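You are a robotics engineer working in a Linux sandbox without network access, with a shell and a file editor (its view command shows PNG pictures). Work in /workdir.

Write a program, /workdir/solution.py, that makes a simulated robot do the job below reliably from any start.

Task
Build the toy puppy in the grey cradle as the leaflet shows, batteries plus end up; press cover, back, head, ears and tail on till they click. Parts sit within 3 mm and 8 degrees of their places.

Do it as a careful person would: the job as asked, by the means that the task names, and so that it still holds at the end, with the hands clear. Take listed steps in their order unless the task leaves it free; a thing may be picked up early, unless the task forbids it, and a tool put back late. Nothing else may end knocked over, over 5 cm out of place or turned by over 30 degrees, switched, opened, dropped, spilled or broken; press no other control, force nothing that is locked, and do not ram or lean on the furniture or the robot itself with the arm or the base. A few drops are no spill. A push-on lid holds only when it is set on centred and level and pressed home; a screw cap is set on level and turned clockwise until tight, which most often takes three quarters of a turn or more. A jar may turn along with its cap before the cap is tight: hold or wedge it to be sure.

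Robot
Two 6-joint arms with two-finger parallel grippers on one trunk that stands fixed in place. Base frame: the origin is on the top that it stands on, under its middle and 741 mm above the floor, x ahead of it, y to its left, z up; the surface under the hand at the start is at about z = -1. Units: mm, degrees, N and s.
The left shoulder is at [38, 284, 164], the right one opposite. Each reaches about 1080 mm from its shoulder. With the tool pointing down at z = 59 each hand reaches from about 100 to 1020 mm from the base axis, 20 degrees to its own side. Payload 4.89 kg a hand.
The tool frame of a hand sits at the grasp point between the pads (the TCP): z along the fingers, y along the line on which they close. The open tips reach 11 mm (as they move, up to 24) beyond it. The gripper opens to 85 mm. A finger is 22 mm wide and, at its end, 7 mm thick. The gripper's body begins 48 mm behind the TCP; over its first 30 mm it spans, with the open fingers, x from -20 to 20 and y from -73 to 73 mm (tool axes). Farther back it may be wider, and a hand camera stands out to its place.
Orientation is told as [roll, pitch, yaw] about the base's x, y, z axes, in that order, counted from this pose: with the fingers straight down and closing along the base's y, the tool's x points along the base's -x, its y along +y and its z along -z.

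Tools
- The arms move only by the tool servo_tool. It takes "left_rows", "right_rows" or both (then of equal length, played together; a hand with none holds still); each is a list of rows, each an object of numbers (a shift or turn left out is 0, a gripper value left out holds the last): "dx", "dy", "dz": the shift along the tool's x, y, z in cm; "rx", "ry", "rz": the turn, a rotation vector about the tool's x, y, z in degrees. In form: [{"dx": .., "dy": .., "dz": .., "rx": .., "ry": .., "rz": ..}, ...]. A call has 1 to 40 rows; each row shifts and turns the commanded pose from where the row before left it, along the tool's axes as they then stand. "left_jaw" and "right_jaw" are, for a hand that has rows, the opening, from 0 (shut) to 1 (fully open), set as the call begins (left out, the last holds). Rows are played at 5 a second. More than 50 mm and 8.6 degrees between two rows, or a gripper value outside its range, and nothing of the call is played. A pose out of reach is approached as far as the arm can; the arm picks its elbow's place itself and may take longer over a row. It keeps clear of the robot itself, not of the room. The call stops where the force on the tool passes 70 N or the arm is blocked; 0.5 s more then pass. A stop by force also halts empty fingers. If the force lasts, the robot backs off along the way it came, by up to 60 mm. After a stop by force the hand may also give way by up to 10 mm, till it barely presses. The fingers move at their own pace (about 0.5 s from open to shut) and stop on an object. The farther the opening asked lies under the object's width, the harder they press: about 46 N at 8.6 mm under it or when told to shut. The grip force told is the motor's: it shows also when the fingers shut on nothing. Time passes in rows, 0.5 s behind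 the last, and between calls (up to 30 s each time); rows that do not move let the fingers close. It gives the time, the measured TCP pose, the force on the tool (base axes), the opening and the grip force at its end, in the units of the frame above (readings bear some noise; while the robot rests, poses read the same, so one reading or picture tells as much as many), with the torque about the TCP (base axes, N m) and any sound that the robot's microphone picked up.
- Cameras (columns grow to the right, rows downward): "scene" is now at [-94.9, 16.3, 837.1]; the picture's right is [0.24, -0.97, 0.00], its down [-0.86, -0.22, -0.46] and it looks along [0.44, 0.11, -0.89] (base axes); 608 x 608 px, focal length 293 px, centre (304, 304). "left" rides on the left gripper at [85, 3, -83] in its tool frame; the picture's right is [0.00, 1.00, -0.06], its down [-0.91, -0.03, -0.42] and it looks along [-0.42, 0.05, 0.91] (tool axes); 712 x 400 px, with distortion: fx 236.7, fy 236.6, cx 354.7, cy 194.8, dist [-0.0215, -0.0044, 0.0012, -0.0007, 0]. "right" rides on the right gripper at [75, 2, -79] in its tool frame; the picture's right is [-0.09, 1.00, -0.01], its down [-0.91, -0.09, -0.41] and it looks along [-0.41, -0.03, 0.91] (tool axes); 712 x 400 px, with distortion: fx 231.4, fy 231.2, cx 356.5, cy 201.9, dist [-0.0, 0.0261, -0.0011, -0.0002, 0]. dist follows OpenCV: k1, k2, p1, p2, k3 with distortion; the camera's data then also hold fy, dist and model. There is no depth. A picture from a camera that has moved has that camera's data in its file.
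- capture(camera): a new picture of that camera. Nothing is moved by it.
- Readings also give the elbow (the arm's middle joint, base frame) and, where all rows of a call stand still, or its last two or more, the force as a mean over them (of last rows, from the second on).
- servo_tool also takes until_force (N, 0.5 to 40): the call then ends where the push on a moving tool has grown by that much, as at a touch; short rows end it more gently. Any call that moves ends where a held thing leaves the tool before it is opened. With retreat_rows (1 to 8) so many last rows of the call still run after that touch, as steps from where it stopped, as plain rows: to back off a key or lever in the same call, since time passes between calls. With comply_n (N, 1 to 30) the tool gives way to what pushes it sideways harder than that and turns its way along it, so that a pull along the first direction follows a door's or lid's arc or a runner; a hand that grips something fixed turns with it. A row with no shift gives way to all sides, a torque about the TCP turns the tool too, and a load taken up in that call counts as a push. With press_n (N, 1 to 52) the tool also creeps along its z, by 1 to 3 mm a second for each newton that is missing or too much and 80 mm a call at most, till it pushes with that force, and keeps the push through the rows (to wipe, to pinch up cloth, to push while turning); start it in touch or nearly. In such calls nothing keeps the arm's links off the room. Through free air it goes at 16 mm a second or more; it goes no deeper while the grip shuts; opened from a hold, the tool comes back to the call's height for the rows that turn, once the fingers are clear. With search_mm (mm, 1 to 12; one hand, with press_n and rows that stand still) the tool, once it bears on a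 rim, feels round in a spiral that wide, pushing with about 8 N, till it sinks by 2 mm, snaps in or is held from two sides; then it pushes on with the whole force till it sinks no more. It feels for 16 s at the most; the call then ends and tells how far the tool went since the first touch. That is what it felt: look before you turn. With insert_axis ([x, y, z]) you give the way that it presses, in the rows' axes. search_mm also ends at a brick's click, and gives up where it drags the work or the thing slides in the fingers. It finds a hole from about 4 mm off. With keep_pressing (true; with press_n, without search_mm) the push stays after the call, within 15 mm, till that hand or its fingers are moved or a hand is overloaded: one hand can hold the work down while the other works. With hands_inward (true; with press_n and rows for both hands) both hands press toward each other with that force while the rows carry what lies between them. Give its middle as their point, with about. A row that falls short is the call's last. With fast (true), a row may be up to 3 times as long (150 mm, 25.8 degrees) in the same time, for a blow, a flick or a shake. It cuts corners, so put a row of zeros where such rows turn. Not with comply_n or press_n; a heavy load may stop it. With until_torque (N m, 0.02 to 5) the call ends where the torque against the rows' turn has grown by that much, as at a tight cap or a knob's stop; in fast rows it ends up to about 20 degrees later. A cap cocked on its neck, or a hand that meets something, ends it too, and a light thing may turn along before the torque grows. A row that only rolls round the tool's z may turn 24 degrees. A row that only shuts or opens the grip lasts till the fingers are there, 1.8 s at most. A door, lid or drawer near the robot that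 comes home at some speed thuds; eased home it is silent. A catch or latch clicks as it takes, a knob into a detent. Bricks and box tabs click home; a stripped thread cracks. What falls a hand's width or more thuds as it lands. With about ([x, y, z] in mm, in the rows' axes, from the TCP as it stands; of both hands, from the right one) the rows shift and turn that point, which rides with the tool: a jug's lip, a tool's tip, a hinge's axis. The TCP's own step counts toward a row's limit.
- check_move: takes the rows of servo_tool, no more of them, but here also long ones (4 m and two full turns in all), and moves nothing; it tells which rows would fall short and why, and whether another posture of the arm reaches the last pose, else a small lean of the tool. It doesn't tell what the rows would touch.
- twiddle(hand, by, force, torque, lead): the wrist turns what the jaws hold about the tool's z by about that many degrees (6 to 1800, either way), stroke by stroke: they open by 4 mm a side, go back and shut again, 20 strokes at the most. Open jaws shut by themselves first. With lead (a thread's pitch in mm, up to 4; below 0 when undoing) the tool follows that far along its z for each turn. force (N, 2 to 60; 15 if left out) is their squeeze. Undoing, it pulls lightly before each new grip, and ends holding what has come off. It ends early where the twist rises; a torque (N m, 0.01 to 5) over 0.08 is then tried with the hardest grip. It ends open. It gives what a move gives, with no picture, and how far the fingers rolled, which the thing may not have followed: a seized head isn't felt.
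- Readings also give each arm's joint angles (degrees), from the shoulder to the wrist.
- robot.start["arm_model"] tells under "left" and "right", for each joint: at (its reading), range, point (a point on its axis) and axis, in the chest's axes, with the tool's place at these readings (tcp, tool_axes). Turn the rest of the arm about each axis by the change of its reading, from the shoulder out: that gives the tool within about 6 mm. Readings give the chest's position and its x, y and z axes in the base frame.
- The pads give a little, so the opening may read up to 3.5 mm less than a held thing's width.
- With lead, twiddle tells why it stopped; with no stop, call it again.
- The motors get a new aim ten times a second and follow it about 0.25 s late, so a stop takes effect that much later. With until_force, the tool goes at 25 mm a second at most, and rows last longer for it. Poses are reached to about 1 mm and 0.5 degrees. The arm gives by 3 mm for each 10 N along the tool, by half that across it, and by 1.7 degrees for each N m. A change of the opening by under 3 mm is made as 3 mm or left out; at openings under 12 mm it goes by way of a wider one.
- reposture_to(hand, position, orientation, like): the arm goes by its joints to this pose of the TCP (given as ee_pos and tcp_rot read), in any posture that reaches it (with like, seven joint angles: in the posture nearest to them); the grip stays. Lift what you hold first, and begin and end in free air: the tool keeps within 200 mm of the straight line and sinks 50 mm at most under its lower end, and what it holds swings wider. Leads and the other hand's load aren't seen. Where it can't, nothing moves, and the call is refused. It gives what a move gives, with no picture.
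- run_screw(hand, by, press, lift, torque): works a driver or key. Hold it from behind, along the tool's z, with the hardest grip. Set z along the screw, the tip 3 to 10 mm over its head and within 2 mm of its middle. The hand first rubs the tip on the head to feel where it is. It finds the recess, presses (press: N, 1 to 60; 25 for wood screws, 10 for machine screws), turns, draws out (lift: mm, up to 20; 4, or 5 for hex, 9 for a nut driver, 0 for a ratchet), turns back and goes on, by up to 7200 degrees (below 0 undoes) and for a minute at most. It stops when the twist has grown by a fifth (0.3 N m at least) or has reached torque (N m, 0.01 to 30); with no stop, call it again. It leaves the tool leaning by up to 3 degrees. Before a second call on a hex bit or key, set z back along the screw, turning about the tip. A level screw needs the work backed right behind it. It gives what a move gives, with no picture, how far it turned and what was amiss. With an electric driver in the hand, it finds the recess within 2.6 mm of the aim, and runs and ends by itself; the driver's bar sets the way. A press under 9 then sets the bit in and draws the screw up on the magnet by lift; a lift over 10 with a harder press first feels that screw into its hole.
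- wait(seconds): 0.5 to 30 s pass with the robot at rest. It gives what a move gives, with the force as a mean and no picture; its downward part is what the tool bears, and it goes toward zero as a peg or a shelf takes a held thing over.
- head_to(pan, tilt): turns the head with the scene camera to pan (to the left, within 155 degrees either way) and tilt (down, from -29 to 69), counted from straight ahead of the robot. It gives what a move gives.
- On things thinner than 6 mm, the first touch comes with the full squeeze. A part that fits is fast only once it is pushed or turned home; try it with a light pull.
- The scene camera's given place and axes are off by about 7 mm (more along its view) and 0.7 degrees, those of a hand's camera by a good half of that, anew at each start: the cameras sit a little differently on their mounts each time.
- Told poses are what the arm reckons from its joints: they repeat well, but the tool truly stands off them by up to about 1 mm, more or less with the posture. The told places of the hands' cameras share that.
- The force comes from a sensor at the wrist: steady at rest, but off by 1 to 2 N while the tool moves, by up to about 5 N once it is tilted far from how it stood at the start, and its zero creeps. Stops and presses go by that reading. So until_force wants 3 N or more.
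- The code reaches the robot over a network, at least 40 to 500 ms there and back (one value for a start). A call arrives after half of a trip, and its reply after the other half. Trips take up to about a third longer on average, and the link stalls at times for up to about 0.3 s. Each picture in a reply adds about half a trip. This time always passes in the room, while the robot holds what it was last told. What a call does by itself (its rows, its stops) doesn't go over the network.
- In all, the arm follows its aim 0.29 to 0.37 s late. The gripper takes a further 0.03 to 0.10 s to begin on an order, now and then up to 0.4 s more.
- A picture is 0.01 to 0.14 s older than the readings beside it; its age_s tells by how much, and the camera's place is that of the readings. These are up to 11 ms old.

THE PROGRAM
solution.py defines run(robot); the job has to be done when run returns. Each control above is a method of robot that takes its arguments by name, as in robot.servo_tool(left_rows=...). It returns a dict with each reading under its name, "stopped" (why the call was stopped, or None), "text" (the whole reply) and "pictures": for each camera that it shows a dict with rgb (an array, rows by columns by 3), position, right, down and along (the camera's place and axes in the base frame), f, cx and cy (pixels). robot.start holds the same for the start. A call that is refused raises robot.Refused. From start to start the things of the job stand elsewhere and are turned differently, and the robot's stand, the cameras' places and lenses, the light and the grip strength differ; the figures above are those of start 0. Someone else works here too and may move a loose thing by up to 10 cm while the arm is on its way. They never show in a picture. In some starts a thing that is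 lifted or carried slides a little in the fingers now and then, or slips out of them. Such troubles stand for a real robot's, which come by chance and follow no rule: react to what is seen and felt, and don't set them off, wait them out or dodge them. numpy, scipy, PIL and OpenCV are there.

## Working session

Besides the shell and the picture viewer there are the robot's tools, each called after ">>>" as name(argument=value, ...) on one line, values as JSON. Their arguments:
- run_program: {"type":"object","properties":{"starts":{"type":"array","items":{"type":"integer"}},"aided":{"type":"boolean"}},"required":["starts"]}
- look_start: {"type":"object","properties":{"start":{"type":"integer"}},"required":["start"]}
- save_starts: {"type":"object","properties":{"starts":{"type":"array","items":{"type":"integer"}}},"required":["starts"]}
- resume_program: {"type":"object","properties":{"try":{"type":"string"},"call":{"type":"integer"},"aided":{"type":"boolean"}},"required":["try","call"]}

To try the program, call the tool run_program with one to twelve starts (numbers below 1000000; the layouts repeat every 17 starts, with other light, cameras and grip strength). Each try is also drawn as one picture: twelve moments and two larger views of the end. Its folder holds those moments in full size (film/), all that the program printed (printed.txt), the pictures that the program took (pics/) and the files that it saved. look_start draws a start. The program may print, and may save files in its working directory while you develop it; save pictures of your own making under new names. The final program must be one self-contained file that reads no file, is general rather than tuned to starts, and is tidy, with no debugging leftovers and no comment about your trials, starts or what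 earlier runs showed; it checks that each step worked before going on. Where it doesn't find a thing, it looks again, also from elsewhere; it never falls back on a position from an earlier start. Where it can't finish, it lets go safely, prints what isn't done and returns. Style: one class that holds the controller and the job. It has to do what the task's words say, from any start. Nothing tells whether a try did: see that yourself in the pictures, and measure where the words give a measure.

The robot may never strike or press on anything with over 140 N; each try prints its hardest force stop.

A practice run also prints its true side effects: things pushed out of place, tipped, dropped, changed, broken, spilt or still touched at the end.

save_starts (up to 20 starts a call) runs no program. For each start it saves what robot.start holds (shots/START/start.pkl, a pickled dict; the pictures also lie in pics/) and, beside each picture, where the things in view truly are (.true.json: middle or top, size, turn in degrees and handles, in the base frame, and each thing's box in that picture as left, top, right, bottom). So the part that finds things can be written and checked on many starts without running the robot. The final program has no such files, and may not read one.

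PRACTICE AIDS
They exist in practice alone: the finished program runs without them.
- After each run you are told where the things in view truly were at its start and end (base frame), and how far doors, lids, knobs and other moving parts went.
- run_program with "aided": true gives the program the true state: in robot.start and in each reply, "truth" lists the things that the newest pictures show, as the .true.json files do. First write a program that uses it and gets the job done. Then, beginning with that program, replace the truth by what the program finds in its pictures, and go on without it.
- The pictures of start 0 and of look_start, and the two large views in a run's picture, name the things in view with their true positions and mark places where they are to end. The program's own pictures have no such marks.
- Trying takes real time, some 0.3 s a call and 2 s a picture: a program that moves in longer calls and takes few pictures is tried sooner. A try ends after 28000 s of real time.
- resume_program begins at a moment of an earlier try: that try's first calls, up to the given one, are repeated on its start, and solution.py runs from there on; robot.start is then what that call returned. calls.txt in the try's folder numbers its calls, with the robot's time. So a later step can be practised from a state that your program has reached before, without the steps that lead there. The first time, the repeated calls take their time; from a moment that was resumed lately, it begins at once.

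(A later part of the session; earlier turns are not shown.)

View /tmp/b.jpg

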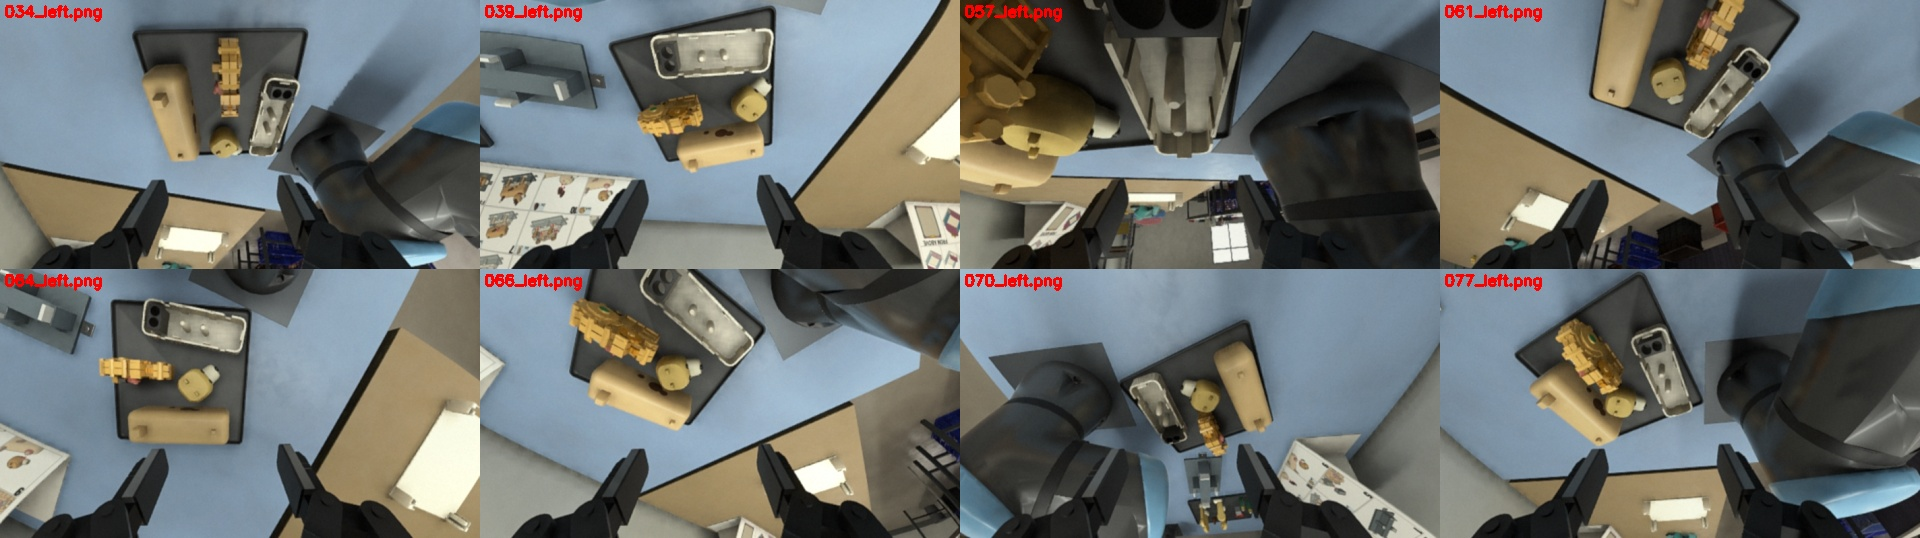

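View /tmp/c.jpg

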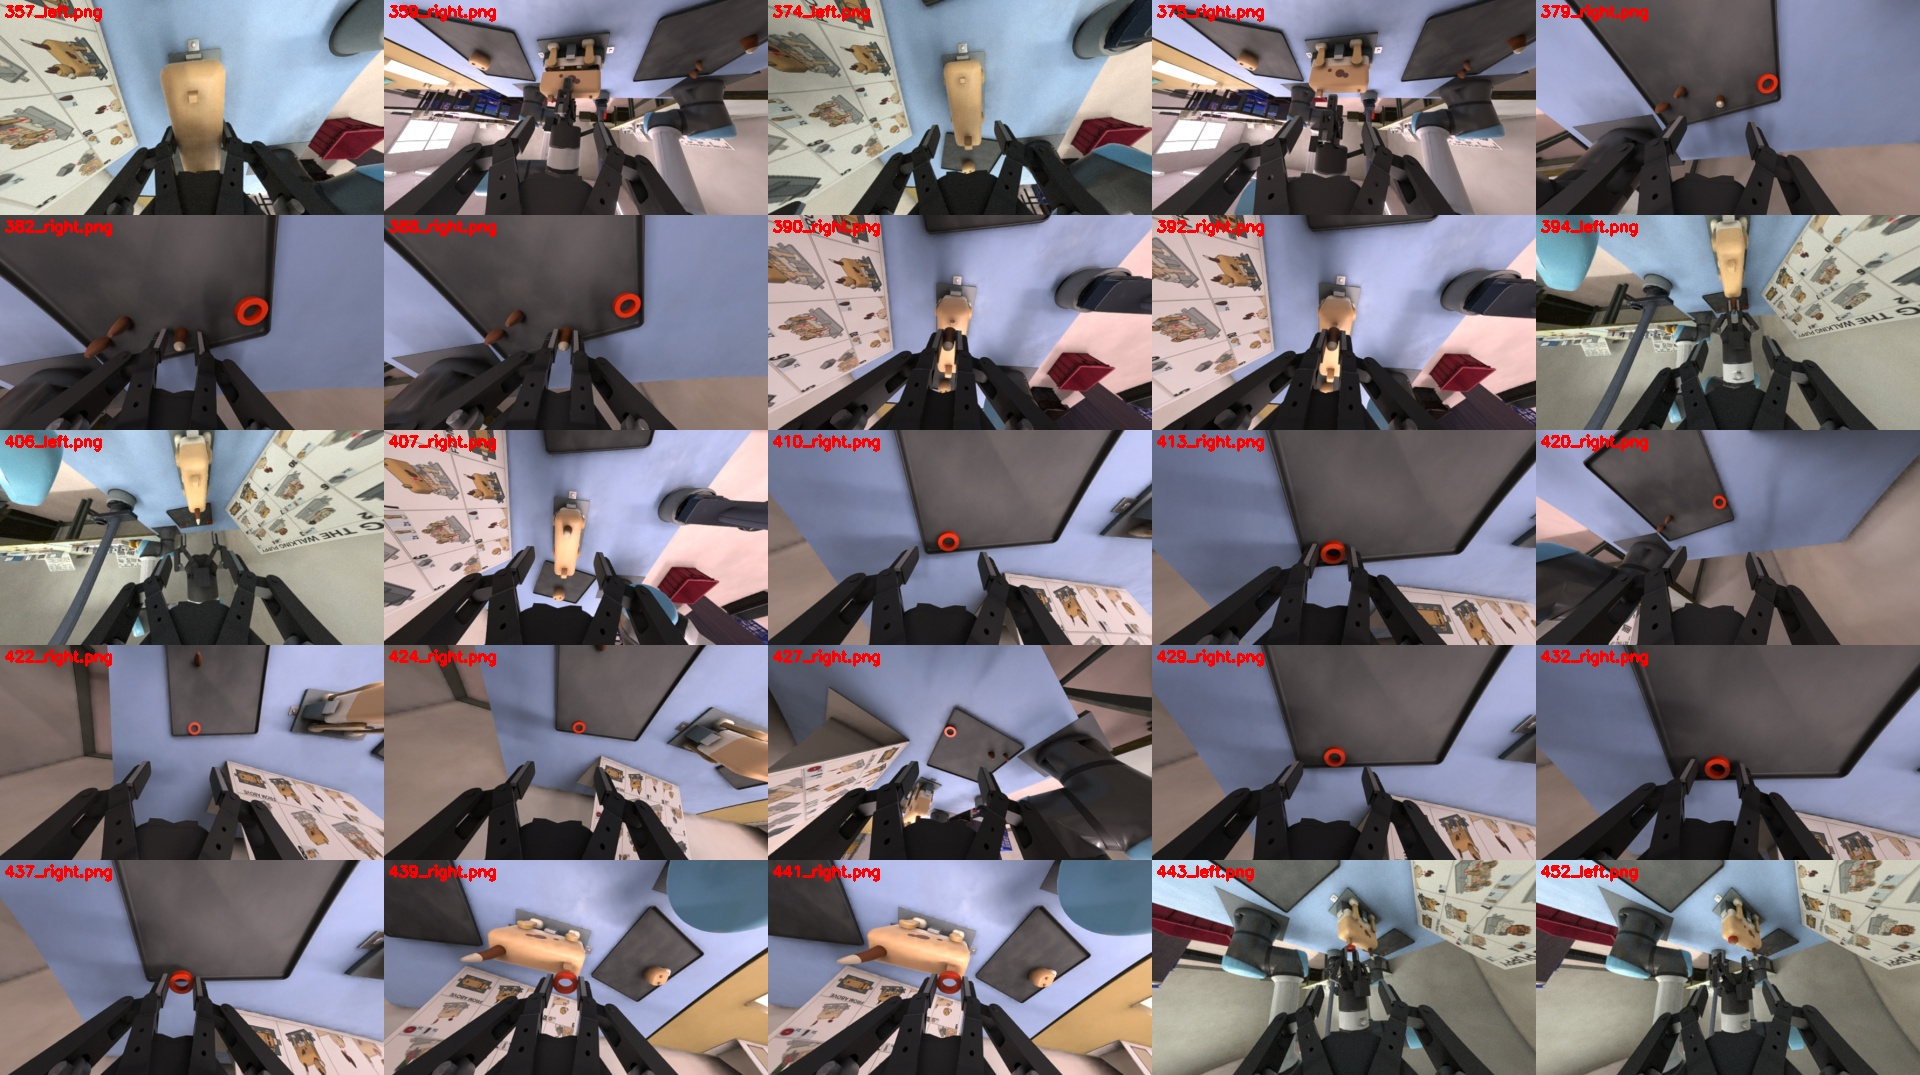

